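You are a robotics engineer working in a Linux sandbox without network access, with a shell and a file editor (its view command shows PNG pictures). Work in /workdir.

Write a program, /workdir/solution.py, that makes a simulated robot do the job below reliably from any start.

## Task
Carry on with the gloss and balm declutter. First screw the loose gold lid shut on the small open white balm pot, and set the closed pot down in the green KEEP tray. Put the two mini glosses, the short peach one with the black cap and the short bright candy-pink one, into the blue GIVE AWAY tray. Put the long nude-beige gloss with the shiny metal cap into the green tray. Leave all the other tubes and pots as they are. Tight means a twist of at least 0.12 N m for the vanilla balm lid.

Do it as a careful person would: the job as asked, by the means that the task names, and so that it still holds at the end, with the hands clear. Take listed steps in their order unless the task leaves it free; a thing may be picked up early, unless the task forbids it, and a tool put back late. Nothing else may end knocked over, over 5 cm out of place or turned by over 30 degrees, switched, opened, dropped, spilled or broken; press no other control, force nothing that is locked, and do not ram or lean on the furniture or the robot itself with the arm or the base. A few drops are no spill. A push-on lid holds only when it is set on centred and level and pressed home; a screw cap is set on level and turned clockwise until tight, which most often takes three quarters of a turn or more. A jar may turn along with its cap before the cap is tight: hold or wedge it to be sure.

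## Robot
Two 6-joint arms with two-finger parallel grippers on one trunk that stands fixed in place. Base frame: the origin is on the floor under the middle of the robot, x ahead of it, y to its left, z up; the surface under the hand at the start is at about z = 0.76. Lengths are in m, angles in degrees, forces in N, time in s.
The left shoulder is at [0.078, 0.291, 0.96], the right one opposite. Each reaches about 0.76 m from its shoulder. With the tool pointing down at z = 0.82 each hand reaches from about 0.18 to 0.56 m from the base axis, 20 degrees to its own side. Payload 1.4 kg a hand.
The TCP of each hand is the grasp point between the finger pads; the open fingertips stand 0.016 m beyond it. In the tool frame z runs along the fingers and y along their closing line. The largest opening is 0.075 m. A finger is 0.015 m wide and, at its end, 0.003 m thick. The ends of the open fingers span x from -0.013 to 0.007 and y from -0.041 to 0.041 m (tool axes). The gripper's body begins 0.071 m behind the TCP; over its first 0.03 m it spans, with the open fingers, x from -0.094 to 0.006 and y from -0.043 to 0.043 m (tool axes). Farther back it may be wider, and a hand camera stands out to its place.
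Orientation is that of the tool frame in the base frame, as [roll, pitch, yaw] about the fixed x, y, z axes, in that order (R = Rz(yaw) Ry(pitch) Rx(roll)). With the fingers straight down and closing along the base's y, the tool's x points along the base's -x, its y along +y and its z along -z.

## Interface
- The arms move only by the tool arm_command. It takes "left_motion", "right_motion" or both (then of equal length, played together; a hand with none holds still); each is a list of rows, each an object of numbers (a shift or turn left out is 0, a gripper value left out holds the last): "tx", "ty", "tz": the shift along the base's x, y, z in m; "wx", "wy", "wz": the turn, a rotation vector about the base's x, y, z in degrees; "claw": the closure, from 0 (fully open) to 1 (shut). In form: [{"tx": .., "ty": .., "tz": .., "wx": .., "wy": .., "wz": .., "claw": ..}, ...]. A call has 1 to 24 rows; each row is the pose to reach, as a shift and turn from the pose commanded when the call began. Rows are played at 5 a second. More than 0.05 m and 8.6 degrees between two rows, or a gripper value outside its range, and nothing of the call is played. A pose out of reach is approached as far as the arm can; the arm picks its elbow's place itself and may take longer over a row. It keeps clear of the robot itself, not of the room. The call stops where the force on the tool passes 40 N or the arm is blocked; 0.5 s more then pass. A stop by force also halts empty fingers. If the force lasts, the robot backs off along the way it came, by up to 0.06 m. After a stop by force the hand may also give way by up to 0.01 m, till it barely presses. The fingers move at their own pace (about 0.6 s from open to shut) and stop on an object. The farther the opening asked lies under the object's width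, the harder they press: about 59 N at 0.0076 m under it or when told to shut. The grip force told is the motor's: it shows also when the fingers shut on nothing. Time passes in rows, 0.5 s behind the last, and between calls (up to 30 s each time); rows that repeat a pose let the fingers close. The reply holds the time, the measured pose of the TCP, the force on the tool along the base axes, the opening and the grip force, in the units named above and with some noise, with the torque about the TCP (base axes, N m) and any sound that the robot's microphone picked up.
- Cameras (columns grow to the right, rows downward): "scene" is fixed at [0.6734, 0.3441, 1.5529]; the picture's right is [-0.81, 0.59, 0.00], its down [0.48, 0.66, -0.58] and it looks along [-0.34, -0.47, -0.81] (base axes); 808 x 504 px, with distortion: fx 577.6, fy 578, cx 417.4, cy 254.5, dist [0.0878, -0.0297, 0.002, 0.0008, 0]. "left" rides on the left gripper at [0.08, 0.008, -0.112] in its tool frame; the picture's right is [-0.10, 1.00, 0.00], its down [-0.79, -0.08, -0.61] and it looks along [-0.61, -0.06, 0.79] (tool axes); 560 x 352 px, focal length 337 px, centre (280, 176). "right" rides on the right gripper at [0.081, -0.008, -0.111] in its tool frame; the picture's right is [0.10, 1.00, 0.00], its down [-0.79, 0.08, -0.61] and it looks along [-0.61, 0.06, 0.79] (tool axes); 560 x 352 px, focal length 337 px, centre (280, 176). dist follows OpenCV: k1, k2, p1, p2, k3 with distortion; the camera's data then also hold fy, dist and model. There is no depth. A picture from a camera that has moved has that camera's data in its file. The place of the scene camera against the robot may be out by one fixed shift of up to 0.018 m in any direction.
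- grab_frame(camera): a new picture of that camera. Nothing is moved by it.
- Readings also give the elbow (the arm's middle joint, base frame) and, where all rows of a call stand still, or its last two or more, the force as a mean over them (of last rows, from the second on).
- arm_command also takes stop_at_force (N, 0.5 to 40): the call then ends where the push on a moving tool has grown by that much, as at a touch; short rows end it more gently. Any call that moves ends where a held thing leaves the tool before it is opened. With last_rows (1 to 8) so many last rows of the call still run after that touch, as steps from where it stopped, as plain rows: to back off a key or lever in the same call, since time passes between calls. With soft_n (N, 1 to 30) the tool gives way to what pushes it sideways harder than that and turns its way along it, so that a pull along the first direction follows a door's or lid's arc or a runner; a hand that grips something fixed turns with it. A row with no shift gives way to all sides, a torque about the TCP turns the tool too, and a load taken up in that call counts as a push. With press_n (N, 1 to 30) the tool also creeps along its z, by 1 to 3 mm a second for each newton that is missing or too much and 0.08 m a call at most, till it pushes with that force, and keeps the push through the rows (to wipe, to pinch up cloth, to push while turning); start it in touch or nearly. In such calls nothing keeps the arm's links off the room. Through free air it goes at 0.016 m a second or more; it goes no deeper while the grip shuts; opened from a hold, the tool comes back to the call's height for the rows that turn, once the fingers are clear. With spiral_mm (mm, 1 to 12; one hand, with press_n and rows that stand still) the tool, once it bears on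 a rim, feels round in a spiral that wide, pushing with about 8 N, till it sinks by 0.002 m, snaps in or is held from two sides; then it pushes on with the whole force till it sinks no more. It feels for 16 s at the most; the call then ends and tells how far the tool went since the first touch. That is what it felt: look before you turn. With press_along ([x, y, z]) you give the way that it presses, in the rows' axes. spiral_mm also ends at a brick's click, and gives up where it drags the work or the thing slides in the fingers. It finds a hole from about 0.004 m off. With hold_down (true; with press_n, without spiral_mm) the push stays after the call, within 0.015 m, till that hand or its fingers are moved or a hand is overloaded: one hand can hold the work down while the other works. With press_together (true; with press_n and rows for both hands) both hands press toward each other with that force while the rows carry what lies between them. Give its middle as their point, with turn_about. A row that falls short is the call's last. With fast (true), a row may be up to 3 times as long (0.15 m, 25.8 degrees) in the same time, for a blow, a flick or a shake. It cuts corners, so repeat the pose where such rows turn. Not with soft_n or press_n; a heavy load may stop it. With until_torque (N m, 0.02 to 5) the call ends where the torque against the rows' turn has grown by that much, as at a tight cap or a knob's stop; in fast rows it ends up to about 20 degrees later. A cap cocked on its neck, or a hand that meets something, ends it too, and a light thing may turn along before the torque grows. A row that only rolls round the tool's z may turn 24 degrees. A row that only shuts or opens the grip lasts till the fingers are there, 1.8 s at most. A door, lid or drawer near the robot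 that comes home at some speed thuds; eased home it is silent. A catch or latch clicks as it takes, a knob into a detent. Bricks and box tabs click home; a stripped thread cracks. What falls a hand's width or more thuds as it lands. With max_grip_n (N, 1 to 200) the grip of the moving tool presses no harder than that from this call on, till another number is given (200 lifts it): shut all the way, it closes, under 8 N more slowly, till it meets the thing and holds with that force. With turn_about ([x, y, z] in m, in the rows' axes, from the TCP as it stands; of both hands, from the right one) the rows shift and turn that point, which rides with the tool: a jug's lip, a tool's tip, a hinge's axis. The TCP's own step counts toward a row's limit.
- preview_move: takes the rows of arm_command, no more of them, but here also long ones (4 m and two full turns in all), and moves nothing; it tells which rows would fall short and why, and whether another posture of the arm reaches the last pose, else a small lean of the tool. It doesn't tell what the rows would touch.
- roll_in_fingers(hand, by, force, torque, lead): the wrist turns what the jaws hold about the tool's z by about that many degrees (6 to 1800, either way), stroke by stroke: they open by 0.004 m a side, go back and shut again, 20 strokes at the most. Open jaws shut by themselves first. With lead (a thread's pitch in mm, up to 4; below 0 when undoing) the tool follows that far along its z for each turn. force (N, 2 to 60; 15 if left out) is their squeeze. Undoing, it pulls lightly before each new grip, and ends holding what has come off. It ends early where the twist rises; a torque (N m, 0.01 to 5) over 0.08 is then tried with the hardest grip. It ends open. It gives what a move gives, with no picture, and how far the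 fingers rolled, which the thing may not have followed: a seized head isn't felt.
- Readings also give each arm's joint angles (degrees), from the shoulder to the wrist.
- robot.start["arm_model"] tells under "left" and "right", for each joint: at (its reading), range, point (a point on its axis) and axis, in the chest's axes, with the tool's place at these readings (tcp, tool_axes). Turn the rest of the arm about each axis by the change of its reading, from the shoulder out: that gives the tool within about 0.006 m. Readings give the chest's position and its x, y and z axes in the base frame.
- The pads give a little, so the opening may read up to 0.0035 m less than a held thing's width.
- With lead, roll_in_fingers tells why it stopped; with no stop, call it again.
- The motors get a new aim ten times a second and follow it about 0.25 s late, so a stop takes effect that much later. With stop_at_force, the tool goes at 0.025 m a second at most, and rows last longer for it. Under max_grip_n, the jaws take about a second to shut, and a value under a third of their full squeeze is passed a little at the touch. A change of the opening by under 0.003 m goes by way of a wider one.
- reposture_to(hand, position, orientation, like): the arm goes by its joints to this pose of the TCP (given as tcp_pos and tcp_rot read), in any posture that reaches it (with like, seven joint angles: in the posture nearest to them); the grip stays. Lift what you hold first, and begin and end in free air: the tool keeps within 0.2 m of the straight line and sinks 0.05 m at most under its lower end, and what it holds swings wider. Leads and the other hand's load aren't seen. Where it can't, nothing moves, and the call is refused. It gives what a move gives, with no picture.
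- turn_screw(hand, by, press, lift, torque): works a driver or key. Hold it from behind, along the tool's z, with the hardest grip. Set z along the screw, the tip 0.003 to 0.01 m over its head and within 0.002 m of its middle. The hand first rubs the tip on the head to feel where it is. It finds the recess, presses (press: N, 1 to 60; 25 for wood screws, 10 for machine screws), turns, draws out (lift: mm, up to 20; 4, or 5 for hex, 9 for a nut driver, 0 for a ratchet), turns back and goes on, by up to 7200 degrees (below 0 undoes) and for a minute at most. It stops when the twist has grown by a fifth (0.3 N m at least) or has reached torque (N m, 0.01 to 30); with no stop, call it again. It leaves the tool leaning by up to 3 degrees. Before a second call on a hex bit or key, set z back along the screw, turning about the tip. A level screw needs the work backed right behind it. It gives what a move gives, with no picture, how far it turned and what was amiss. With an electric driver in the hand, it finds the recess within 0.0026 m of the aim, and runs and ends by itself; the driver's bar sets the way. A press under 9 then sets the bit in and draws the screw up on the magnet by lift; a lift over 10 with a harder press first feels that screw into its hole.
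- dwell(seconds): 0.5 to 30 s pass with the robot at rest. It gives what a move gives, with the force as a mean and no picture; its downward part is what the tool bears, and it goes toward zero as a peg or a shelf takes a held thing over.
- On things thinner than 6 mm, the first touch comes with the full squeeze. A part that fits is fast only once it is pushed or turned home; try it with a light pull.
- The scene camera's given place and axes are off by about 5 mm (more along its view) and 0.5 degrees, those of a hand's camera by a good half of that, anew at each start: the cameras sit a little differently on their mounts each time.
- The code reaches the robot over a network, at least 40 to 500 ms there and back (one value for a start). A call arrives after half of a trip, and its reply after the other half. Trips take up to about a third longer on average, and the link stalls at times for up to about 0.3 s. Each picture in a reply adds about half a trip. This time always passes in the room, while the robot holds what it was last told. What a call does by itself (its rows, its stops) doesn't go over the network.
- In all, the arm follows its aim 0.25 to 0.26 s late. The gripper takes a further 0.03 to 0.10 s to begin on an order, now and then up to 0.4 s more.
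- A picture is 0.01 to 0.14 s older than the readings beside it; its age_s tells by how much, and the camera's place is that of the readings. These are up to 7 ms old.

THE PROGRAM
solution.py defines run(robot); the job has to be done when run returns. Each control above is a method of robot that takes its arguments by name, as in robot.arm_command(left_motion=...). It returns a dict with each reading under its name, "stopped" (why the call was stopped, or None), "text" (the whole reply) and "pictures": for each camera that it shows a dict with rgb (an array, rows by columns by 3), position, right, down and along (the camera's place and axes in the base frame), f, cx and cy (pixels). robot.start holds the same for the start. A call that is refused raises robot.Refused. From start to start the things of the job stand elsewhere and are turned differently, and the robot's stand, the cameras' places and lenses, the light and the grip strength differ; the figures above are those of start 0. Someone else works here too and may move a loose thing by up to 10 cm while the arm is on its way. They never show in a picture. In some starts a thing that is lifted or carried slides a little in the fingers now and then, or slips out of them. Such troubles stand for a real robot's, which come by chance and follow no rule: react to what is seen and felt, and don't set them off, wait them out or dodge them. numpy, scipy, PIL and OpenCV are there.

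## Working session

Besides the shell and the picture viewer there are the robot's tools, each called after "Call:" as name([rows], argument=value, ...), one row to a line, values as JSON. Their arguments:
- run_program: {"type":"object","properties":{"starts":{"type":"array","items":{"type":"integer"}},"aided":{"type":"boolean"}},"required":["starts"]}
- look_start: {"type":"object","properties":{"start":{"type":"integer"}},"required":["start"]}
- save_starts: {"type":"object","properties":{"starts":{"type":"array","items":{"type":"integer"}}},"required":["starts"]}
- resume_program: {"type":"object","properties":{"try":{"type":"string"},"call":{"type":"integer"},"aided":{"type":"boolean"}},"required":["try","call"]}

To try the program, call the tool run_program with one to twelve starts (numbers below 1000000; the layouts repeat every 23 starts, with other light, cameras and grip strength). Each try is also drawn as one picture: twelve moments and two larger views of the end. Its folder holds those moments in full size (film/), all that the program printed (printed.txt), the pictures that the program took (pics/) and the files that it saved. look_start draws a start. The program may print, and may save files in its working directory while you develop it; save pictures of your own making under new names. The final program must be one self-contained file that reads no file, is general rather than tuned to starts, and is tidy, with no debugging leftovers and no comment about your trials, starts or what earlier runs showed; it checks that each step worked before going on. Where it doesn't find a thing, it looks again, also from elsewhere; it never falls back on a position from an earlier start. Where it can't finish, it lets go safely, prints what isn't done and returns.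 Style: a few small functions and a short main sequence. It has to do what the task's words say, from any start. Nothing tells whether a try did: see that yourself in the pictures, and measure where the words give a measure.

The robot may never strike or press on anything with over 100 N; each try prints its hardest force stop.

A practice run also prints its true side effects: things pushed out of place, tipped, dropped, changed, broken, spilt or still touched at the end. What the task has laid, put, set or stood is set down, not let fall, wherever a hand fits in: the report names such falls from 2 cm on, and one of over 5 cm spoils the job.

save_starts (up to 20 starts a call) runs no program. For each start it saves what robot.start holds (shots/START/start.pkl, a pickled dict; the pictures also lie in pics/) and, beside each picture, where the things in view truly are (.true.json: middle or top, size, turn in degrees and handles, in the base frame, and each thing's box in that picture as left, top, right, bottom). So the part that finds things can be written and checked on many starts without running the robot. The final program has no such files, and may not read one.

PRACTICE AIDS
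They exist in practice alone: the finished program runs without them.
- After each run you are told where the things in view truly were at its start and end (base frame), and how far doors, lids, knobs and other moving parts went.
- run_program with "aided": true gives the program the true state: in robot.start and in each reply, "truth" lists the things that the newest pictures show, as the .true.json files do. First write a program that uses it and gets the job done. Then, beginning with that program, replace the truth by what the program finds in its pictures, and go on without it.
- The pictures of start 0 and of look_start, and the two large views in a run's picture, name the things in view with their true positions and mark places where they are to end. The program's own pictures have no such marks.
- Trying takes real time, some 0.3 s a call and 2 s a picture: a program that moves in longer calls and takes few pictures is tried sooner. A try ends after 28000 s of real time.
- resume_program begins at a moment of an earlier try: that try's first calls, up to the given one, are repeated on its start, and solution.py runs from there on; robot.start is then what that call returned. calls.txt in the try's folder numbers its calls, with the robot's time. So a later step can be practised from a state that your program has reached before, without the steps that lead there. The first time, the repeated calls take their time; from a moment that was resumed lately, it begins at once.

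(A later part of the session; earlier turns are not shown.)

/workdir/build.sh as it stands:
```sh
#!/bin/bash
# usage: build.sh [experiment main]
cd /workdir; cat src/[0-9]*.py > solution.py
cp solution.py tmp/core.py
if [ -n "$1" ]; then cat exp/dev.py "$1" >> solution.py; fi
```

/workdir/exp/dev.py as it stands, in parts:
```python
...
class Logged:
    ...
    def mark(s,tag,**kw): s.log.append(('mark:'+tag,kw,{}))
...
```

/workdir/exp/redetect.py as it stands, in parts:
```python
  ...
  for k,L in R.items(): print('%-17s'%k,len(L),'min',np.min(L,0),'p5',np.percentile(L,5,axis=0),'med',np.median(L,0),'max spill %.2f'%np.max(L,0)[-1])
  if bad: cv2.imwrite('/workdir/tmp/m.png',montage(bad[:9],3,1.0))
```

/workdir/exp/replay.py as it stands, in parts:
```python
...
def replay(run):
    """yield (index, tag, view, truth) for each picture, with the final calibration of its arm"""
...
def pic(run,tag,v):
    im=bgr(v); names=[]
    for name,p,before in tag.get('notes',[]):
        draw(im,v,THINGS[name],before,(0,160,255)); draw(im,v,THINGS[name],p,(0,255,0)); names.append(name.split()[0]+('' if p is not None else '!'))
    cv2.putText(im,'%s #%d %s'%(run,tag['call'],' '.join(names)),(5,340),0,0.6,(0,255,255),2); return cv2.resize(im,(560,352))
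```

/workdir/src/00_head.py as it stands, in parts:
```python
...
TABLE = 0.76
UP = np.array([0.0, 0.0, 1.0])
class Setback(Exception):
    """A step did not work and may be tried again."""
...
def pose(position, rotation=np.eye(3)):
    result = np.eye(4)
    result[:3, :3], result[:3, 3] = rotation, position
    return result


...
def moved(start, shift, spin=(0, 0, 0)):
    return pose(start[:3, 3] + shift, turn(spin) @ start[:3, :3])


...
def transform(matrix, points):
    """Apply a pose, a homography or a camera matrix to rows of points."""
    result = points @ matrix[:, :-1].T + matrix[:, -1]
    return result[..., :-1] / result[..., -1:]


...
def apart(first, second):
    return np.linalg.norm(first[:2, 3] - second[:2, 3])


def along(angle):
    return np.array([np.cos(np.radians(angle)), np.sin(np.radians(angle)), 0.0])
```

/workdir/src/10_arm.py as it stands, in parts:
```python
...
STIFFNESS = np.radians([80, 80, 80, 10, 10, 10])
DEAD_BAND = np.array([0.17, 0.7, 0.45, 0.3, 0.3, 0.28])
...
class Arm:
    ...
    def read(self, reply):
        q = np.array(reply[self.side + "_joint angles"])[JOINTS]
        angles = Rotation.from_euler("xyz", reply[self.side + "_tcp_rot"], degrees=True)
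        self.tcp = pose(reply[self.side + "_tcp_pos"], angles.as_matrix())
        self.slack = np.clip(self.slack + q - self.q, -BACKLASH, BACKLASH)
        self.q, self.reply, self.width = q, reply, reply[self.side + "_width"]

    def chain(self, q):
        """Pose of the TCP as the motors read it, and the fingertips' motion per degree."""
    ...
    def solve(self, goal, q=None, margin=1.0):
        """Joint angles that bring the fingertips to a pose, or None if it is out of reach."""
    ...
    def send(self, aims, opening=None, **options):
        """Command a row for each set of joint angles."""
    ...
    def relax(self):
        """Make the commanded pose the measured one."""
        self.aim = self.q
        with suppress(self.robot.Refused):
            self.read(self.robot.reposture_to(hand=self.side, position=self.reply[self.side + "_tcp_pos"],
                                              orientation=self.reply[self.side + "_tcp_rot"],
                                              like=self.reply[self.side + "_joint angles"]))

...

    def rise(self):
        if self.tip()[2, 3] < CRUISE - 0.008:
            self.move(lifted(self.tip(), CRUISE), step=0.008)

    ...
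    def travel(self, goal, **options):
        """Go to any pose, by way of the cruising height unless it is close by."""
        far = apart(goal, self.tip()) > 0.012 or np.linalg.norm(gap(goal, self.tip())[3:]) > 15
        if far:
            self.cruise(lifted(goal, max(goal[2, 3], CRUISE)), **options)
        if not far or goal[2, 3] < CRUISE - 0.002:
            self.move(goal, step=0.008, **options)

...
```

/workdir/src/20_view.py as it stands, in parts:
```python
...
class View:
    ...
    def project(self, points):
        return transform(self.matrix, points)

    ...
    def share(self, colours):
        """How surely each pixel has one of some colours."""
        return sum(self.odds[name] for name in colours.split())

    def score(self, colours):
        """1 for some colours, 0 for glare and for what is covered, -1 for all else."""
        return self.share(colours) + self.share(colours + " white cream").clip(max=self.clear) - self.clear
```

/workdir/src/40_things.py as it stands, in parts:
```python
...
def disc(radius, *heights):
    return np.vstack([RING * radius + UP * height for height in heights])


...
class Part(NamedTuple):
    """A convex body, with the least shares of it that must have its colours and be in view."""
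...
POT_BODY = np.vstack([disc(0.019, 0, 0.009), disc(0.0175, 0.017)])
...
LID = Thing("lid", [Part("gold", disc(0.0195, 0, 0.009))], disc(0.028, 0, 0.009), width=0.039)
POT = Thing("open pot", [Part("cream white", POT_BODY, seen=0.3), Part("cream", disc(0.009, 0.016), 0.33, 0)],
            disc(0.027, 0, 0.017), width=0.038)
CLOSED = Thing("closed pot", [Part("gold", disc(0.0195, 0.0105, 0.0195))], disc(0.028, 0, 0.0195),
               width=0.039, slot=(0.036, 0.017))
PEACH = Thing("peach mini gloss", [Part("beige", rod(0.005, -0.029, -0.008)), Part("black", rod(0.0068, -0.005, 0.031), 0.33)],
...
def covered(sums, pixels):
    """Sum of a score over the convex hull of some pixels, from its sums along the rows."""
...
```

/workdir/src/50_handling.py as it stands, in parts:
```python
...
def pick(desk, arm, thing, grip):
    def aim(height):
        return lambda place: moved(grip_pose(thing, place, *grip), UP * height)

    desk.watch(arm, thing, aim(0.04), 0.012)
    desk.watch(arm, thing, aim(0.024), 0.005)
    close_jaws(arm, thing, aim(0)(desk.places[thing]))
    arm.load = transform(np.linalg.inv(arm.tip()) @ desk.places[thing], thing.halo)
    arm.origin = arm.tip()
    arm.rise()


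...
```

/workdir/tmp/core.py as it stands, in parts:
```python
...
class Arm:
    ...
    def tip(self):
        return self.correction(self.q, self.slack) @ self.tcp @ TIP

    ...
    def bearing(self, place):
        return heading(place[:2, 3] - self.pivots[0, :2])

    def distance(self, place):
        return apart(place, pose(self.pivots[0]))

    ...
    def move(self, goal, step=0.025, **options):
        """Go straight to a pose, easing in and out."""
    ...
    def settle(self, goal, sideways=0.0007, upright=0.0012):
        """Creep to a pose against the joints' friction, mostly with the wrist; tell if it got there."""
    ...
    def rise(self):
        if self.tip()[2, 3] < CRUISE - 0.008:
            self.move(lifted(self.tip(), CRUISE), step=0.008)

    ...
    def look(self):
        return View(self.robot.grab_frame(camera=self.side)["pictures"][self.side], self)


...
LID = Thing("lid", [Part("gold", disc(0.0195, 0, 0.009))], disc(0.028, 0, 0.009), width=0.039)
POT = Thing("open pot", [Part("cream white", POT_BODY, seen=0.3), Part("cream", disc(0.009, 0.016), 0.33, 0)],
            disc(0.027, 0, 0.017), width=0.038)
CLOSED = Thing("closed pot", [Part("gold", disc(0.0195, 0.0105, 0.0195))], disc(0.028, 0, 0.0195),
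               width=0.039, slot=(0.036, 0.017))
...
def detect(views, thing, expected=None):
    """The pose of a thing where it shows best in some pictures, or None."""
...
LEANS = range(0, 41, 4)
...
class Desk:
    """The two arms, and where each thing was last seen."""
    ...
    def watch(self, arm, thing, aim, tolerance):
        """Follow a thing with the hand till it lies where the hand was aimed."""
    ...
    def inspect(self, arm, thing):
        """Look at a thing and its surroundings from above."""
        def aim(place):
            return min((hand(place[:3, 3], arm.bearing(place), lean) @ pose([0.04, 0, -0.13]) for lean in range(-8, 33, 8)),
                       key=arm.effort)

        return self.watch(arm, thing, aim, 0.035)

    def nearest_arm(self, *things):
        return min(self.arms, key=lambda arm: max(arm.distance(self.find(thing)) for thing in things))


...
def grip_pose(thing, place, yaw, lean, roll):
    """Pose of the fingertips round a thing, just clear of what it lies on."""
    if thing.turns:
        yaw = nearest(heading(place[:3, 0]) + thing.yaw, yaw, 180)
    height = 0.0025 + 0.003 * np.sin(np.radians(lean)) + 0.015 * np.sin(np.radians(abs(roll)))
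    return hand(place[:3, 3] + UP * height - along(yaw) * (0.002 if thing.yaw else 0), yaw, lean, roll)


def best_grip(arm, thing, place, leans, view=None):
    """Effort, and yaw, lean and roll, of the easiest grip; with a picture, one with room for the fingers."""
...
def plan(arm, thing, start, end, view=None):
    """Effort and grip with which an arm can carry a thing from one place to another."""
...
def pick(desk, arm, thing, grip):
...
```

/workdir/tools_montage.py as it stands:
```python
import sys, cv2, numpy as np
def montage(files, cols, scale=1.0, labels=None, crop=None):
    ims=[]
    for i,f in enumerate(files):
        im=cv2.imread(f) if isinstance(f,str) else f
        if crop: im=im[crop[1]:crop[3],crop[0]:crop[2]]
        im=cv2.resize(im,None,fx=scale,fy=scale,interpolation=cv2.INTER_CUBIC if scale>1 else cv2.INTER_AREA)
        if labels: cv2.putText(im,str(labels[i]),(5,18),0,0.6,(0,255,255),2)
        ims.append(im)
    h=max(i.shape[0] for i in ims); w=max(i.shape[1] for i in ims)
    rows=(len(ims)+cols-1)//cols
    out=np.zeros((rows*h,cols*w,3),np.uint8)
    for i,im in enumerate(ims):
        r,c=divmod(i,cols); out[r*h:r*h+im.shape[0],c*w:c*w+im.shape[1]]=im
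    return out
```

```bash
cd /workdir; cat > exp/e1.py <<'E'
def tell(arm,tag):
    v=arm.look(); T=ROBOT.truth; l=T['vanilla balm lid']; p=T['vanilla balm pot']
    return '%s d(%d,%d) foot %d tilt %d w%.1f|'%(tag,*np.round(1000*(np.array(l['centre'])-p['centre'])[:2]),1000*(l['foot_top_z'][0]-TABLE)+0.5,l['tilt'],arm.width*1000),v
@logged
def run(robot):
    desk=Desk(robot); rng=np.random.default_rng(int(1e4*robot.start['left_tcp_pos'][0]))
    arm=desk.nearest_arm(LID,POT)
    desk.inspect(arm,POT); view=desk.inspect(arm,LID)
    effort,grip=plan(arm,LID,desk.places[LID],desk.places[POT],view)
    lean=max(grip[1],best_grip(arm,LID,desk.places[POT],LEANS)[1][1]+4); grip=(grip[0],lean,0)
    print(arm.side,'lean',lean,'dist %.2f'%arm.distance(desk.places[POT]))
    pick(desk,arm,LID,grip)
    for off in (0,2,3,4,6):
        yaw=arm.bearing(desk.places[POT])
        aim=lambda h,y=0: (lambda place: grip_pose(LID,moved(place,UP*h),yaw+y,lean,0))
        desk.watch(arm,POT,aim(0.04),0.012); p0=desk.places[POT]
        desk.watch(arm,POT,aim(0.028),0.004); pot=desk.places[POT]
        a=rng.uniform(0,360); shift=along(a)*off/1000
        above=moved(aim(0.020)(pot),shift); arm.move(above,step=0.004); arm.settle(above)
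        arm.move(moved(aim(0.015)(pot),shift),step=0.003)
        s,_=tell(arm,'held'); out='off %d@%d look %.1f '%(off,a,apart(p0,pot)*1000)+s
        arm.load=None; arm.grip(0.055); s,v=tell(arm,'free'); out+=s
        for y in (-45,45):
            g=aim(0.002,y)(pot); arm.move(g,step=0.004); arm.settle(g,0.002,0.0015); arm.grip(0); w=arm.width; arm.grip(0.055)
            pot=pose([*arm.tip()[:2,3],TABLE]); s,v=tell(arm,'sq%.1f'%(w*1000)); out+=s
        print(out)
        c=detect([v],CLOSED,pot); g=aim(0.013)(pot); arm.move(g,step=0.004); arm.settle(g); arm.grip(0)
        arm.load=transform(np.linalg.inv(arm.tip())@moved(pot,UP*0.013),LID.halo); arm.rise(); desk.places[POT]=pot
E
sed -i 's/^def tell/def tell/' exp/e1.py; ./build.sh exp/e1.py
```

```text
(no output)
```

Call:
run_program(starts=[3,13,16], aided=true)

```text
start 3: the program crashed; ended at 142 s after 56 calls; force stops 0; side effects: balm vanilla/cap is still touched; picture: runs/018_start3/film.png
truly, at the start (base frame, m): vanilla balm pot middle [0.459, -0.032, 0.768], turned 163.0 degrees; keep tray top [0.277, -0.16, 0.764], turned -73.0 degrees; peach mini lip gloss middle [0.59, 0.113, 0.767], turned -39.0 degrees; give away tray middle [0.341, 0.133, 0.774], turned -39.0 degrees; pink mini lip gloss middle [0.601, 0.103, 0.766], turned -39.0 degrees; nude lip gloss middle [0.529, -0.215, 0.767], turned -174.0 degrees; keep tray middle [0.277, -0.16, 0.774], turned -73.0 degrees; vanilla balm lid middle [0.52, -0.09, 0.764], turned -90.0 degrees; nude lip gloss wand middle [0.531, -0.234, 0.767], turned -174.0 degrees; clear lip gloss middle [0.604, -0.202, 0.767], turned 176.0 degrees; clear lip gloss wand middle [0.603, -0.221, 0.767], turned 176.0 degrees; slim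 cherry lipstick middle [0.62, -0.096, 0.766], turned -22.0 degrees; coral lip gloss wand middle [0.619, -0.214, 0.767], turned -4.0 degrees; coral lip gloss middle [0.617, -0.232, 0.767], turned -4.0 degrees; slim cherry lipstick cap middle [0.638, -0.051, 0.766], turned -22.0 degrees; peach mini lip gloss wand middle [0.6, 0.125, 0.767], turned -39.0 degrees
truly, at the end (base frame, m): vanilla balm pot middle [0.459, -0.032, 0.768], turned 163.0 degrees; keep tray top [0.277, -0.16, 0.764], turned -73.0 degrees; peach mini lip gloss middle [0.59, 0.113, 0.767], turned -39.0 degrees; give away tray middle [0.301, 0.07, 0.774], turned -40.0 degrees; pink mini lip gloss middle [0.601, 0.103, 0.766], turned -39.0 degrees; nude lip gloss middle [0.529, -0.215, 0.767], turned -174.0 degrees; keep tray middle [0.277, -0.16, 0.774], turned -73.0 degrees; vanilla balm lid middle [0.462, -0.033, 0.807], turned -171.0 degrees; slim cherry lipstick middle [0.62, -0.096, 0.766], turned -22.0 degrees; slim cherry lipstick cap middle [0.638, -0.051, 0.766], turned -22.0 degrees; pearl lip oil middle [0.636, 0.058, 0.769], turned -40.0 degrees; plum lip gloss middle [0.627, 0.089, 0.767], turned -40.0 degrees; dusty rose lip gloss middle [0.619, 0.103, 0.767], turned -40.0 degrees; slim lilac lip gloss middle [0.641, 0.086, 0.765], turned -41.0 degrees; clear lip gloss middle [0.604, -0.202, 0.767], turned 176.0 degrees; pink mini lip gloss wand middle [0.609, 0.113, 0.766], turned -39.0 degrees
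right lean 4 dist 0.48
Traceback (most recent call last):
  File "solution.py", line 836, in run
    try: main(r)
         ~~~~^^^
  File "solution.py", line 866, in run
    desk.watch(arm,POT,aim(0.04),0.012); p0=desk.places[POT]
    ~~~~~~~~~~^^^^^^^^^^^^^^^^^^^^^^^^^
  File "solution.py", line 665, in watch
    self.note(thing, detect([view], thing, place))
    ~~~~~~~~~^^^^^^^^^^^^^^^^^^^^^^^^^^^^^^^^^^^^^
  File "solution.py", line 845, in note
    ROBOT.mark('note',thing=thing.name,place=place); _note(self,thing,place)
                                                     ~~~~~^^^^^^^^^^^^^^^^^^
  File "solution.py", line 655, in note
    raise Setback(f"the {thing.name} is not to be seen")
<run_path>.Setback: the open pot is not to be seen

start 13: the program crashed; ended at 143 s after 60 calls; force stops 0; side effects: balm vanilla/cap is still touched; picture: runs/018_start13/film.png
truly, at the start (base frame, m): vanilla balm pot middle [0.478, 0.041, 0.768], turned -144.0 degrees; keep tray top [0.331, -0.088, 0.764], turned 104.0 degrees; peach mini lip gloss middle [0.59, 0.163, 0.767], turned -39.0 degrees; give away tray middle [0.352, 0.268, 0.774], turned -90.0 degrees; pink mini lip gloss middle [0.601, 0.154, 0.766], turned -39.0 degrees; nude lip gloss middle [0.529, -0.165, 0.767], turned -174.0 degrees; keep tray middle [0.331, -0.088, 0.774], turned 104.0 degrees; vanilla balm lid middle [0.52, -0.04, 0.764], turned -90.0 degrees; nude lip gloss wand middle [0.531, -0.184, 0.767], turned -174.0 degrees; peach mini lip gloss wand middle [0.6, 0.175, 0.767], turned -39.0 degrees; dusty rose lip gloss middle [0.619, 0.153, 0.767], turned -40.0 degrees; pink mini lip gloss wand middle [0.609, 0.163, 0.766], turned -39.0 degrees; plum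 lip gloss middle [0.627, 0.139, 0.767], turned -40.0 degrees; pearl lip oil middle [0.636, 0.108, 0.769], turned -40.0 degrees; slim lilac lip gloss middle [0.641, 0.136, 0.765], turned -41.0 degrees; dusty rose lip gloss wand middle [0.63, 0.166, 0.767], turned -40.0 degrees
truly, at the end (base frame, m): vanilla balm pot middle [0.478, 0.041, 0.768], turned -144.0 degrees; keep tray top [0.331, -0.088, 0.764], turned 104.0 degrees; peach mini lip gloss middle [0.59, 0.163, 0.767], turned -39.0 degrees; give away tray middle [0.352, 0.268, 0.774], turned -90.0 degrees; pink mini lip gloss middle [0.601, 0.154, 0.766], turned -39.0 degrees; nude lip gloss middle [0.529, -0.165, 0.767], turned -174.0 degrees; keep tray middle [0.331, -0.088, 0.774], turned 104.0 degrees; vanilla balm lid middle [0.477, 0.04, 0.789], turned -95.0 degrees; slim cherry lipstick cap middle [0.638, -0.001, 0.766], turned -22.0 degrees; slim cherry lipstick middle [0.62, -0.046, 0.766], turned -22.0 degrees; pearl lip oil middle [0.636, 0.108, 0.769], turned -40.0 degrees; plum lip gloss middle [0.627, 0.139, 0.767], turned -40.0 degrees; dusty rose lip gloss middle [0.619, 0.153, 0.767], turned -40.0 degrees; slim lilac lip gloss middle [0.641, 0.136, 0.765], turned -41.0 degrees; pink mini lip gloss wand middle [0.609, 0.163, 0.766], turned -39.0 degrees; peach mini lip gloss wand middle [0.6, 0.175, 0.767], turned -39.0 degrees
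right lean 20 dist 0.53
Traceback (most recent call last):
  File "solution.py", line 836, in run
    try: main(r)
         ~~~~^^^
  File "solution.py", line 867, in run
    desk.watch(arm,POT,aim(0.028),0.004); pot=desk.places[POT]
    ~~~~~~~~~~^^^^^^^^^^^^^^^^^^^^^^^^^^
  File "solution.py", line 665, in watch
    self.note(thing, detect([view], thing, place))
    ~~~~~~~~~^^^^^^^^^^^^^^^^^^^^^^^^^^^^^^^^^^^^^
  File "solution.py", line 845, in note
    ROBOT.mark('note',thing=thing.name,place=place); _note(self,thing,place)
                                                     ~~~~~^^^^^^^^^^^^^^^^^^
  File "solution.py", line 655, in note
    raise Setback(f"the {thing.name} is not to be seen")
<run_path>.Setback: the open pot is not to be seen

start 16: the program crashed; ended at 167 s after 79 calls; force stops 0; side effects: balm vanilla/cap is still touched; picture: runs/018_start16/film.png
truly, at the start (base frame, m): vanilla balm pot middle [0.567, 0.13, 0.768], turned 69.0 degrees; keep tray top [0.317, -0.056, 0.764], turned 119.0 degrees; peach mini lip gloss middle [0.59, 0.213, 0.767], turned -39.0 degrees; give away tray middle [0.386, 0.332, 0.774], turned 48.0 degrees; pink mini lip gloss middle [0.601, 0.204, 0.766], turned -39.0 degrees; nude lip gloss middle [0.529, -0.115, 0.767], turned -174.0 degrees; keep tray middle [0.317, -0.056, 0.774], turned 119.0 degrees; vanilla balm lid middle [0.52, 0.01, 0.764], turned -90.0 degrees; nude lip gloss wand middle [0.531, -0.134, 0.767], turned -174.0 degrees; peach mini lip gloss wand middle [0.6, 0.225, 0.767], turned -39.0 degrees; dusty rose lip gloss middle [0.619, 0.203, 0.767], turned -40.0 degrees; pink mini lip gloss wand middle [0.609, 0.213, 0.766], turned -39.0 degrees; plum lip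 gloss middle [0.627, 0.189, 0.767], turned -40.0 degrees; pearl lip oil middle [0.636, 0.158, 0.769], turned -40.0 degrees; clear lip gloss middle [0.604, -0.102, 0.767], turned 176.0 degrees; slim lilac lip gloss middle [0.641, 0.186, 0.765], turned -41.0 degrees
truly, at the end (base frame, m): vanilla balm pot middle [0.567, 0.129, 0.793], turned 68.0 degrees; keep tray top [0.317, -0.056, 0.764], turned 119.0 degrees; peach mini lip gloss middle [0.59, 0.213, 0.767], turned -39.0 degrees; give away tray middle [0.386, 0.332, 0.774], turned 48.0 degrees; pink mini lip gloss middle [0.601, 0.204, 0.766], turned -39.0 degrees; nude lip gloss middle [0.529, -0.115, 0.767], turned -174.0 degrees; keep tray middle [0.317, -0.056, 0.774], turned 119.0 degrees; vanilla balm lid middle [0.567, 0.129, 0.802], turned -77.0 degrees; pearl lip oil middle [0.636, 0.158, 0.769], turned -40.0 degrees; plum lip gloss middle [0.627, 0.189, 0.767], turned -40.0 degrees; dusty rose lip gloss middle [0.619, 0.203, 0.767], turned -40.0 degrees; slim lilac lip gloss middle [0.641, 0.186, 0.765], turned -41.0 degrees; pearl lip oil wand middle [0.644, 0.168, 0.769], turned -40.0 degrees; pink mini lip gloss wand middle [0.609, 0.213, 0.766], turned -39.0 degrees; slim cherry lipstick cap middle [0.638, 0.049, 0.766], turned -22.0 degrees; peach mini lip gloss wand middle [0.6, 0.225, 0.767], turned -39.0 degrees
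left lean 24 dist 0.54
off 0@78 look 0.4 held d(1,-1) foot 17 tilt 0 w37.5|free d(0,0) foot 13 tilt 0 w54.7|sq37.4 d(0,0) foot 13 tilt 0 w54.5|sq37.9 d(0,0) foot 13 tilt 0 w54.8|
Traceback (most recent call last):
  File "solution.py", line 836, in run
    try: main(r)
         ~~~~^^^
  File "solution.py", line 866, in run
    desk.watch(arm,POT,aim(0.04),0.012); p0=desk.places[POT]
    ~~~~~~~~~~^^^^^^^^^^^^^^^^^^^^^^^^^
  File "solution.py", line 665, in watch
    self.note(thing, detect([view], thing, place))
    ~~~~~~~~~^^^^^^^^^^^^^^^^^^^^^^^^^^^^^^^^^^^^^
  File "solution.py", line 845, in note
    ROBOT.mark('note',thing=thing.name,place=place); _note(self,thing,place)
                                                     ~~~~~^^^^^^^^^^^^^^^^^^
  File "solution.py", line 655, in note
    raise Setback(f"the {thing.name} is not to be seen")
<run_path>.Setback: the open pot is not to be seen
```

```bash
cd /workdir/exp; python redetect.py 018; python - <<'E'
from replay import *
ims=[]
for run in ('018_start3','018_start13','018_start16'):
    for i,tag,v,T in replay(run):
        if tag.get('load') is not None and 'notes' in tag or (run=='018_start16' and tag['call']>60 and len(ims)<8):
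            im=pic(run,tag,v).astype(float); im[v.clear==0]*=0.7; ims.append(cv2.resize(np.uint8(im)[:220,110:460],(560,352),interpolation=cv2.INTER_CUBIC))
cv2.imwrite('/workdir/tmp/m.png',montage(ims[:9],3,1.0))
E
```

```text
018_start13 60 open pot FAIL [0.92 0.29 1.   0.   0.01]
018_start16 79 open pot FAIL [ 0.01  0.58  0.01  0.   -0.  ]
018_start3 56 open pot FAIL [0.89 0.26 1.   0.   0.05]
open pot          6 min [0.77 0.39 0.57 0.   0.01] p5 [0.78 0.46 0.65 0.06 0.01] med [0.92 0.85 0.94 0.68 0.02] max spill 0.05
lid               9 min [0.75 1.   0.  ] p5 [0.76 1.   0.  ] med [0.81 1.   0.01] max spill 0.04
```

View /workdir/tmp/m.png

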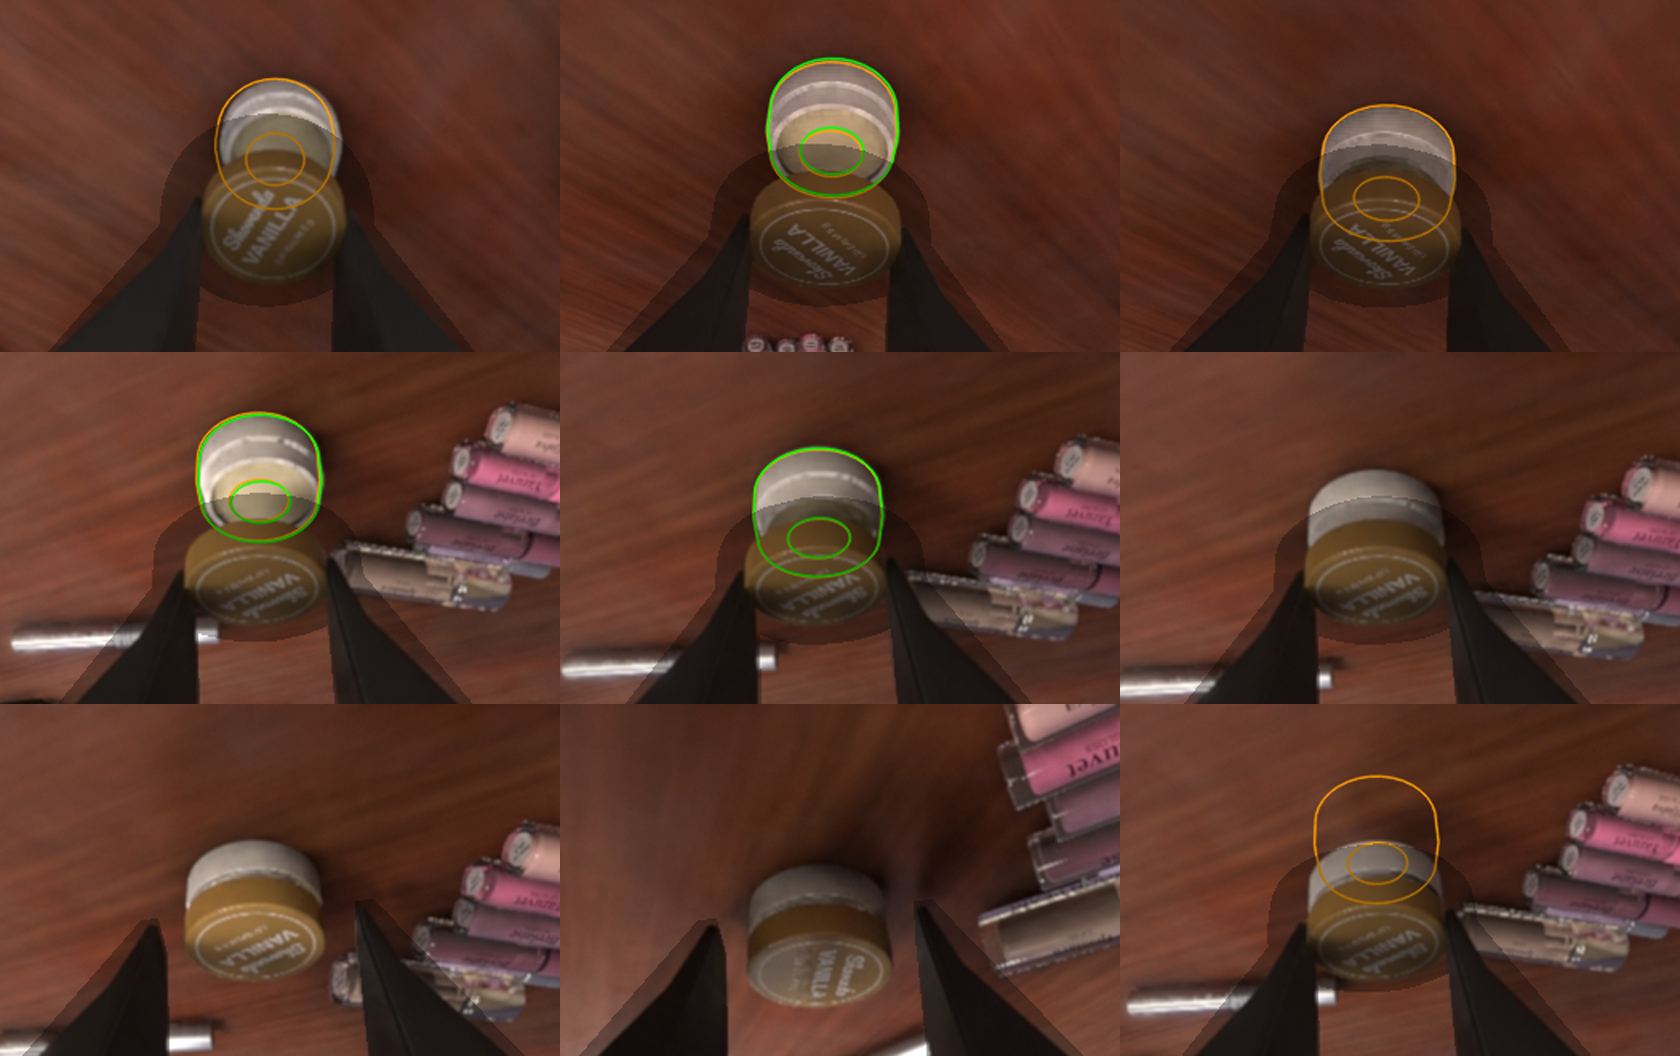

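```bash
cd /workdir; python - <<'E'
p='src/50_handling.py'; s=open(p).read()
s=s.replace('''    arm.load = transform(np.linalg.inv(arm.tip()) @ desk.places[thing], thing.halo)
''','''    arm.load = transform(np.linalg.inv(arm.tip()) @ desk.places[thing], 1.1 * np.vstack([part.corners for part in thing.parts]))
''')
open(p,'w').write(s)
p='src/40_things.py'; s=open(p).read()
s=s.replace('''[Part("gold", disc(0.0195, 0.0105, 0.0195))], disc(0.028, 0, 0.0195),
               width''','''[Part("gold", disc(0.0195, 0.0105, 0.0195), 0.4), Part("gold white cream pearl", disc(0.0192, 0, 0.0195), 0.7)],
               disc(0.028, 0, 0.0195), width''')
s=s.replace('Part("cream white", POT_BODY, seen=0.3)','Part("cream white", POT_BODY, seen=0.35)')
open(p,'w').write(s)
p='src/10_arm.py'; s=open(p).read()
s=s.replace('''    def rise(self):''','''    def twist(self, angle, force):
        """Turn the grip about the upright while pressing down; tell the torque that it met at the end."""
        def press(q):
            return -force * np.degrees(self.chain(q)[1][2]) / STIFFNESS

        shares, rest = [0.2, 0.4, 0.6, 0.8, 1, 1], self.aim
        self.send([rest + press(self.q) * share for share in shares])
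        start, path = self.tip(), [self.q]
        for part in np.linspace(0, angle, 24)[1:]:
            path.append(self.solve(moved(start, 0, UP * part), path[-1], margin=0.5))
            if path[-1] is None:
                self.relax()
                raise Setback("the turn is out of reach")
        self.send([q + np.clip((q - before) / 0.1, -1, 1) * DEAD_BAND + press(q) for before, q in zip(path, path[1:])])
        lag = abs((self.aim - self.q - press(self.q))[5])
        self.send([self.q + (self.aim - self.q) * (1 - share) for share in shares])
        return lag

    def rise(self):''')
open(p,'w').write(s)
E
cat > src/60_lid.py <<'E'
# ---------------------------------------------------------------- the lid

STROKE = 90
PRESS = 30
AJAR = 0.055


def screwing_lean(arm, pot):
    """Effort and lean with which an arm can turn a whole stroke on the pot."""
    return min((max(arm.effort(grip_pose(LID, moved(pot, UP * 0.011), arm.bearing(pot) + yaw, lean, 0))
                    for yaw in (-STROKE / 2, STROKE / 2)), lean) for lean in LEANS)


E
cat > exp/e1.py <<'E'
def lid_height(v,pot):
    gold,body=[np.cumsum(v.score(c),axis=1) for c in ('gold','gold white cream pearl')]
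    hard=np.cumsum(2*v.share('gold')-v.clear,axis=1)
    f=lambda x:-sum(covered(s,v.project(c+[x[0]/1000,x[1]/1000,0]+pot[:3,3])) for s,c in ((hard,disc(0.0195,x[2]/1000,x[2]/1000+0.009)),(body,disc(0.0192,0,x[2]/1000+0.009))))
    return minimize(f,[0,0,12],method='Nelder-Mead',options=dict(initial_simplex=np.array([0,0,12])+2*(np.eye(4,3)-0.3),xatol=0.05,fatol=1e9)).x[2]
def tell(arm,tag,pot=None):
    v=arm.look(); T=ROBOT.truth; l=T['vanilla balm lid']; p=T['vanilla balm pot']
    ROBOT.mark('lid',tag=tag)
    return '%s d(%d,%d) f%d t%d|'%(tag,*np.round(1000*(np.array(l['centre'])-p['centre'])[:2]),1000*(l['foot_top_z'][0]-TABLE)+0.5,l['tilt']),v
@logged
def run(robot):
    desk=Desk(robot); rng=np.random.default_rng(int(1e4*robot.start['left_tcp_pos'][0]))
    arm=desk.nearest_arm(LID,POT)
    desk.inspect(arm,POT); view=desk.inspect(arm,LID)
    effort,lean=screwing_lean(arm,desk.places[POT])
    effort,grip=plan(arm,LID,desk.places[LID],desk.places[POT],view)
    print(arm.side,'lean',grip[1],lean,'dist %.2f'%arm.distance(desk.places[POT]))
    pick(desk,arm,LID,grip)
    aim=lambda h: (lambda place: grip_pose(LID,moved(place,UP*h),*best_grip(arm,LID,place,[grip[1]])[1]))
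    desk.watch(arm,POT,aim(0.042),0.004); pot=desk.places[POT]
    off=rng.uniform(2,5.5); a=rng.uniform(0,360); shift=along(a)*off/1000
    above=moved(aim(0.021)(pot),shift); arm.move(above,step=0.004); arm.settle(above)
    arm.move(moved(aim(0.015)(pot),shift),step=0.003)
    s,_=tell(arm,'held'); out='off %.1f@%d '%(off,a)+s
    arm.load=None; arm.grip(AJAR); s,v=tell(arm,'free'); out+=s
    yaw=arm.bearing(pot); lean=screwing_lean(arm,pot)[1]
    arm.rise(); arm.travel(grip_pose(LID,moved(pot,UP*0.02),yaw-45,lean,0))
    for y in (-45,45):
        g=grip_pose(LID,moved(pot,UP*0.002),yaw+y,lean,0); arm.move(g,step=0.004); arm.settle(g,0.002,0.0015); arm.grip(0); w=arm.width; arm.grip(AJAR)
        s,v=tell(arm,'sq%.1f'%(w*1000)); out+=s
    print(out); out=''; n=0
    for k in range(8):
        g=grip_pose(LID,moved(pot,UP*0.011),yaw+45,lean,0); arm.move(g,step=0.004)
        s,v=tell(arm,''); p=detect([v],CLOSED,pot); T=ROBOT.truth
        out+='\n %s h%.1f rel %d pot %d (%d,%d) '%(s,lid_height(v,pot),(T['vanilla balm pot']['yaw']-T['vanilla balm lid']['yaw'])%360,T['vanilla balm pot']['yaw'],*(1000*np.array(T['vanilla balm pot']['centre'][:2])))
        if n==2: break
        if p is None: out+='NOTSEEN '
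        else: pot=p
        g=grip_pose(LID,moved(pot,UP*0.011),yaw+45,lean,0); arm.settle(g,0.001); arm.grip(0)
        lag=arm.twist(-90,PRESS); out+='lag %.2f'%lag; arm.grip(AJAR)
        n=n+1 if lag>1.0 else 0
    print(out); arm.rise()
E
./build.sh exp/e1.py
```

```text
(no output)
```

Call:
run_program(starts=[3,13,16,9], aided=true)

```text
start 3: the program crashed; ended at 165 s after 72 calls; force stops 0; side effects: balm vanilla/cap is still touched; picture: runs/019_start3/film.png
truly, at the start (base frame, m): vanilla balm pot middle [0.459, -0.032, 0.768], turned 163.0 degrees; keep tray top [0.277, -0.16, 0.764], turned -73.0 degrees; peach mini lip gloss middle [0.59, 0.113, 0.767], turned -39.0 degrees; give away tray middle [0.341, 0.133, 0.774], turned -39.0 degrees; pink mini lip gloss middle [0.601, 0.103, 0.766], turned -39.0 degrees; nude lip gloss middle [0.529, -0.215, 0.767], turned -174.0 degrees; keep tray middle [0.277, -0.16, 0.774], turned -73.0 degrees; vanilla balm lid middle [0.52, -0.09, 0.764], turned -90.0 degrees; nude lip gloss wand middle [0.531, -0.234, 0.767], turned -174.0 degrees; clear lip gloss middle [0.604, -0.202, 0.767], turned 176.0 degrees; clear lip gloss wand middle [0.603, -0.221, 0.767], turned 176.0 degrees; slim cherry lipstick middle [0.62, -0.096, 0.766], turned -22.0 degrees; coral lip gloss wand middle [0.619, -0.214, 0.767], turned -4.0 degrees; coral lip gloss middle [0.617, -0.232, 0.767], turned -4.0 degrees; slim cherry lipstick cap middle [0.638, -0.051, 0.766], turned -22.0 degrees; peach mini lip gloss wand middle [0.6, 0.125, 0.767], turned -39.0 degrees
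truly, at the end (base frame, m): vanilla balm pot middle [0.459, -0.032, 0.768], turned 163.0 degrees; keep tray top [0.277, -0.16, 0.764], turned -73.0 degrees; peach mini lip gloss middle [0.59, 0.113, 0.767], turned -39.0 degrees; give away tray middle [0.341, 0.133, 0.774], turned -39.0 degrees; pink mini lip gloss middle [0.601, 0.103, 0.766], turned -39.0 degrees; nude lip gloss middle [0.529, -0.215, 0.767], turned -174.0 degrees; keep tray middle [0.277, -0.16, 0.774], turned -73.0 degrees; vanilla balm lid middle [0.464, -0.03, 0.782], turned -51.0 degrees; slim cherry lipstick middle [0.62, -0.096, 0.766], turned -22.0 degrees; slim cherry lipstick cap middle [0.638, -0.051, 0.766], turned -22.0 degrees; pearl lip oil middle [0.636, 0.058, 0.769], turned -40.0 degrees; plum lip gloss middle [0.627, 0.089, 0.767], turned -40.0 degrees; dusty rose lip gloss middle [0.619, 0.103, 0.767], turned -40.0 degrees; slim lilac lip gloss middle [0.641, 0.086, 0.765], turned -41.0 degrees; pink mini lip gloss wand middle [0.609, 0.113, 0.766], turned -39.0 degrees; clear lip gloss middle [0.604, -0.202, 0.767], turned 176.0 degrees
right lean 0 4 dist 0.48
Traceback (most recent call last):
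  File "solution.py", line 867, in run
    try: main(r)
         ~~~~^^^
  File "solution.py", line 905, in run
    s,_=tell(arm,'held'); out='off %.1f@%d '%(off,a)+s
        ~~~~^^^^^^^^^^^^
  File "solution.py", line 889, in tell
    ROBOT.mark('lid',tag=tag)
    ~~~~~~~~~~^^^^^^^^^^^^^^^
TypeError: Logged.mark() got multiple values for argument 'tag'

start 13: the program crashed; ended at 138 s after 58 calls; force stops 0; side effects: balm vanilla is still touched; balm vanilla/cap is still touched; picture: runs/019_start13/film.png
truly, at the start (base frame, m): vanilla balm pot middle [0.478, 0.041, 0.768], turned -144.0 degrees; keep tray top [0.331, -0.088, 0.764], turned 104.0 degrees; peach mini lip gloss middle [0.59, 0.163, 0.767], turned -39.0 degrees; give away tray middle [0.352, 0.268, 0.774], turned -90.0 degrees; pink mini lip gloss middle [0.601, 0.154, 0.766], turned -39.0 degrees; nude lip gloss middle [0.529, -0.165, 0.767], turned -174.0 degrees; keep tray middle [0.331, -0.088, 0.774], turned 104.0 degrees; vanilla balm lid middle [0.52, -0.04, 0.764], turned -90.0 degrees; nude lip gloss wand middle [0.531, -0.184, 0.767], turned -174.0 degrees; peach mini lip gloss wand middle [0.6, 0.175, 0.767], turned -39.0 degrees; dusty rose lip gloss middle [0.619, 0.153, 0.767], turned -40.0 degrees; pink mini lip gloss wand middle [0.609, 0.163, 0.766], turned -39.0 degrees; plum lip gloss middle [0.627, 0.139, 0.767], turned -40.0 degrees; pearl lip oil middle [0.636, 0.108, 0.769], turned -40.0 degrees; slim lilac lip gloss middle [0.641, 0.136, 0.765], turned -41.0 degrees; dusty rose lip gloss wand middle [0.63, 0.166, 0.767], turned -40.0 degrees
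truly, at the end (base frame, m): vanilla balm pot middle [0.478, 0.041, 0.768], turned -144.0 degrees; keep tray top [0.331, -0.088, 0.764], turned 104.0 degrees; peach mini lip gloss middle [0.59, 0.163, 0.767], turned -39.0 degrees; give away tray middle [0.352, 0.268, 0.774], turned -90.0 degrees; pink mini lip gloss middle [0.601, 0.154, 0.766], turned -39.0 degrees; nude lip gloss middle [0.529, -0.165, 0.767], turned -174.0 degrees; keep tray middle [0.331, -0.088, 0.774], turned 104.0 degrees; vanilla balm lid middle [0.477, 0.044, 0.781], turned -95.0 degrees; slim cherry lipstick cap middle [0.638, -0.001, 0.766], turned -22.0 degrees; slim cherry lipstick middle [0.62, -0.046, 0.766], turned -22.0 degrees; pearl lip oil middle [0.636, 0.108, 0.769], turned -40.0 degrees; plum lip gloss middle [0.627, 0.139, 0.767], turned -40.0 degrees; dusty rose lip gloss middle [0.619, 0.153, 0.767], turned -40.0 degrees; slim lilac lip gloss middle [0.641, 0.136, 0.765], turned -41.0 degrees; pink mini lip gloss wand middle [0.609, 0.163, 0.766], turned -39.0 degrees; peach mini lip gloss wand middle [0.6, 0.175, 0.767], turned -39.0 degrees
right lean 16 20 dist 0.53
Traceback (most recent call last):
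  File "solution.py", line 867, in run
    try: main(r)
         ~~~~^^^
  File "solution.py", line 905, in run
    s,_=tell(arm,'held'); out='off %.1f@%d '%(off,a)+s
        ~~~~^^^^^^^^^^^^
  File "solution.py", line 889, in tell
    ROBOT.mark('lid',tag=tag)
    ~~~~~~~~~~^^^^^^^^^^^^^^^
TypeError: Logged.mark() got multiple values for argument 'tag'

start 16: the program crashed; ended at 131 s after 61 calls; force stops 0; side effects: balm vanilla/cap is still touched; picture: runs/019_start16/film.png
truly, at the start (base frame, m): vanilla balm pot middle [0.567, 0.13, 0.768], turned 69.0 degrees; keep tray top [0.317, -0.056, 0.764], turned 119.0 degrees; peach mini lip gloss middle [0.59, 0.213, 0.767], turned -39.0 degrees; give away tray middle [0.386, 0.332, 0.774], turned 48.0 degrees; pink mini lip gloss middle [0.601, 0.204, 0.766], turned -39.0 degrees; nude lip gloss middle [0.529, -0.115, 0.767], turned -174.0 degrees; keep tray middle [0.317, -0.056, 0.774], turned 119.0 degrees; vanilla balm lid middle [0.52, 0.01, 0.764], turned -90.0 degrees; nude lip gloss wand middle [0.531, -0.134, 0.767], turned -174.0 degrees; peach mini lip gloss wand middle [0.6, 0.225, 0.767], turned -39.0 degrees; dusty rose lip gloss middle [0.619, 0.203, 0.767], turned -40.0 degrees; pink mini lip gloss wand middle [0.609, 0.213, 0.766], turned -39.0 degrees; plum lip gloss middle [0.627, 0.189, 0.767], turned -40.0 degrees; pearl lip oil middle [0.636, 0.158, 0.769], turned -40.0 degrees; clear lip gloss middle [0.604, -0.102, 0.767], turned 176.0 degrees; slim lilac lip gloss middle [0.641, 0.186, 0.765], turned -41.0 degrees
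truly, at the end (base frame, m): vanilla balm pot middle [0.567, 0.13, 0.768], turned 69.0 degrees; keep tray top [0.317, -0.056, 0.764], turned 119.0 degrees; peach mini lip gloss middle [0.59, 0.213, 0.767], turned -39.0 degrees; give away tray middle [0.386, 0.332, 0.774], turned 48.0 degrees; pink mini lip gloss middle [0.601, 0.204, 0.766], turned -39.0 degrees; nude lip gloss middle [0.529, -0.115, 0.767], turned -174.0 degrees; keep tray middle [0.317, -0.056, 0.774], turned 119.0 degrees; vanilla balm lid middle [0.566, 0.126, 0.782], turned -77.0 degrees; pearl lip oil middle [0.636, 0.158, 0.769], turned -40.0 degrees; plum lip gloss middle [0.627, 0.189, 0.767], turned -40.0 degrees; dusty rose lip gloss middle [0.619, 0.203, 0.767], turned -40.0 degrees; slim lilac lip gloss middle [0.641, 0.186, 0.765], turned -41.0 degrees; slim cherry lipstick cap middle [0.638, 0.049, 0.766], turned -22.0 degrees; pearl lip oil wand middle [0.644, 0.168, 0.769], turned -40.0 degrees; pink mini lip gloss wand middle [0.609, 0.213, 0.766], turned -39.0 degrees; peach mini lip gloss wand middle [0.6, 0.225, 0.767], turned -39.0 degrees
left lean 20 20 dist 0.54
Traceback (most recent call last):
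  File "solution.py", line 867, in run
    try: main(r)
         ~~~~^^^
  File "solution.py", line 905, in run
    s,_=tell(arm,'held'); out='off %.1f@%d '%(off,a)+s
        ~~~~^^^^^^^^^^^^
  File "solution.py", line 889, in tell
    ROBOT.mark('lid',tag=tag)
    ~~~~~~~~~~^^^^^^^^^^^^^^^
TypeError: Logged.mark() got multiple values for argument 'tag'

start 9: the program crashed; ended at 123 s after 59 calls; force stops 0; side effects: balm vanilla/cap is still touched; picture: runs/019_start9/film.png
truly, at the start (base frame, m): vanilla balm pot middle [0.459, -0.09, 0.768], turned -155.0 degrees; keep tray top [0.287, -0.12, 0.764], turned 89.0 degrees; peach mini lip gloss middle [0.59, 0.063, 0.767], turned -39.0 degrees; give away tray middle [0.323, 0.101, 0.774], turned -89.0 degrees; pink mini lip gloss middle [0.601, 0.053, 0.766], turned -39.0 degrees; nude lip gloss middle [0.529, -0.265, 0.767], turned -174.0 degrees; keep tray middle [0.287, -0.12, 0.774], turned 89.0 degrees; vanilla balm lid middle [0.52, -0.14, 0.764], turned -90.0 degrees; nude lip gloss wand middle [0.531, -0.284, 0.767], turned -174.0 degrees; peach mini lip gloss wand middle [0.6, 0.075, 0.767], turned -39.0 degrees; pink mini lip gloss wand middle [0.609, 0.063, 0.766], turned -39.0 degrees; dusty rose lip gloss middle [0.619, 0.053, 0.767], turned -40.0 degrees; clear lip gloss middle [0.604, -0.252, 0.767], turned 176.0 degrees; clear lip gloss wand middle [0.603, -0.271, 0.767], turned 176.0 degrees; plum lip gloss middle [0.627, 0.039, 0.767], turned -40.0 degrees; coral lip gloss wand middle [0.618, -0.264, 0.767], turned -4.0 degrees
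truly, at the end (base frame, m): vanilla balm pot middle [0.459, -0.09, 0.768], turned -155.0 degrees; keep tray top [0.287, -0.12, 0.764], turned 89.0 degrees; peach mini lip gloss middle [0.59, 0.063, 0.767], turned -39.0 degrees; give away tray middle [0.323, 0.101, 0.774], turned -89.0 degrees; pink mini lip gloss middle [0.601, 0.053, 0.766], turned -39.0 degrees; nude lip gloss middle [0.529, -0.265, 0.767], turned -174.0 degrees; keep tray middle [0.287, -0.12, 0.774], turned 89.0 degrees; vanilla balm lid middle [0.458, -0.087, 0.781], turned -156.0 degrees; slim cherry lipstick middle [0.62, -0.146, 0.766], turned -22.0 degrees; slim cherry lipstick cap middle [0.638, -0.101, 0.766], turned -22.0 degrees; pearl lip oil middle [0.636, 0.008, 0.769], turned -40.0 degrees; plum lip gloss middle [0.627, 0.039, 0.767], turned -40.0 degrees; dusty rose lip gloss middle [0.619, 0.053, 0.767], turned -40.0 degrees; slim lilac lip gloss middle [0.641, 0.036, 0.765], turned -41.0 degrees; clear lip gloss middle [0.604, -0.252, 0.767], turned 176.0 degrees; coral lip gloss wand middle [0.618, -0.264, 0.767], turned -4.0 degrees
right lean 0 0 dist 0.45
Traceback (most recent call last):
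  File "solution.py", line 867, in run
    try: main(r)
         ~~~~^^^
  File "solution.py", line 905, in run
    s,_=tell(arm,'held'); out='off %.1f@%d '%(off,a)+s
        ~~~~^^^^^^^^^^^^
  File "solution.py", line 889, in tell
    ROBOT.mark('lid',tag=tag)
    ~~~~~~~~~~^^^^^^^^^^^^^^^
TypeError: Logged.mark() got multiple values for argument 'tag'
```

```bash
cd /workdir; sed -i "s/ROBOT.mark('lid',tag=tag)/ROBOT.mark('lid',what=tag)/" exp/e1.py; python - <<'E'
p='exp/dev.py'; s=open(p).read()
s=s.replace('''        try: main(r)
''','''        try: main(r)
        except Exception as e:
            import traceback; print('CRASH',repr(e),[(f.name,f.lineno) for f in traceback.extract_tb(e.__traceback__)])
''')
open(p,'w').write(s)
E
./build.sh exp/e1.py; cd exp; python - <<'E'
from replay import *
src=open('e1.py').read().split('def tell')[0]; exec(src)
for i,tag,v,T in replay('018_start16'):
    if tag['call']>60:
        l=T['vanilla balm lid']; pot=pose([0.567,0.13,TABLE]); p=detect([v],CLOSED,pot)
        print(tag['call'],l['foot_top_z'],None if p is None else (p[:2,3]*1000,lid_height(v,p)))
E
```

```text
61 [0.777, 0.786] None
63 [0.773, 0.782] (array([572.59, 128.1 ]), np.float64(10.978749874603901))
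67 [0.773, 0.782] None
72 [0.773, 0.782] (array([574.18, 129.27]), np.float64(12.023339183919894))
79 [0.797, 0.807] None
```

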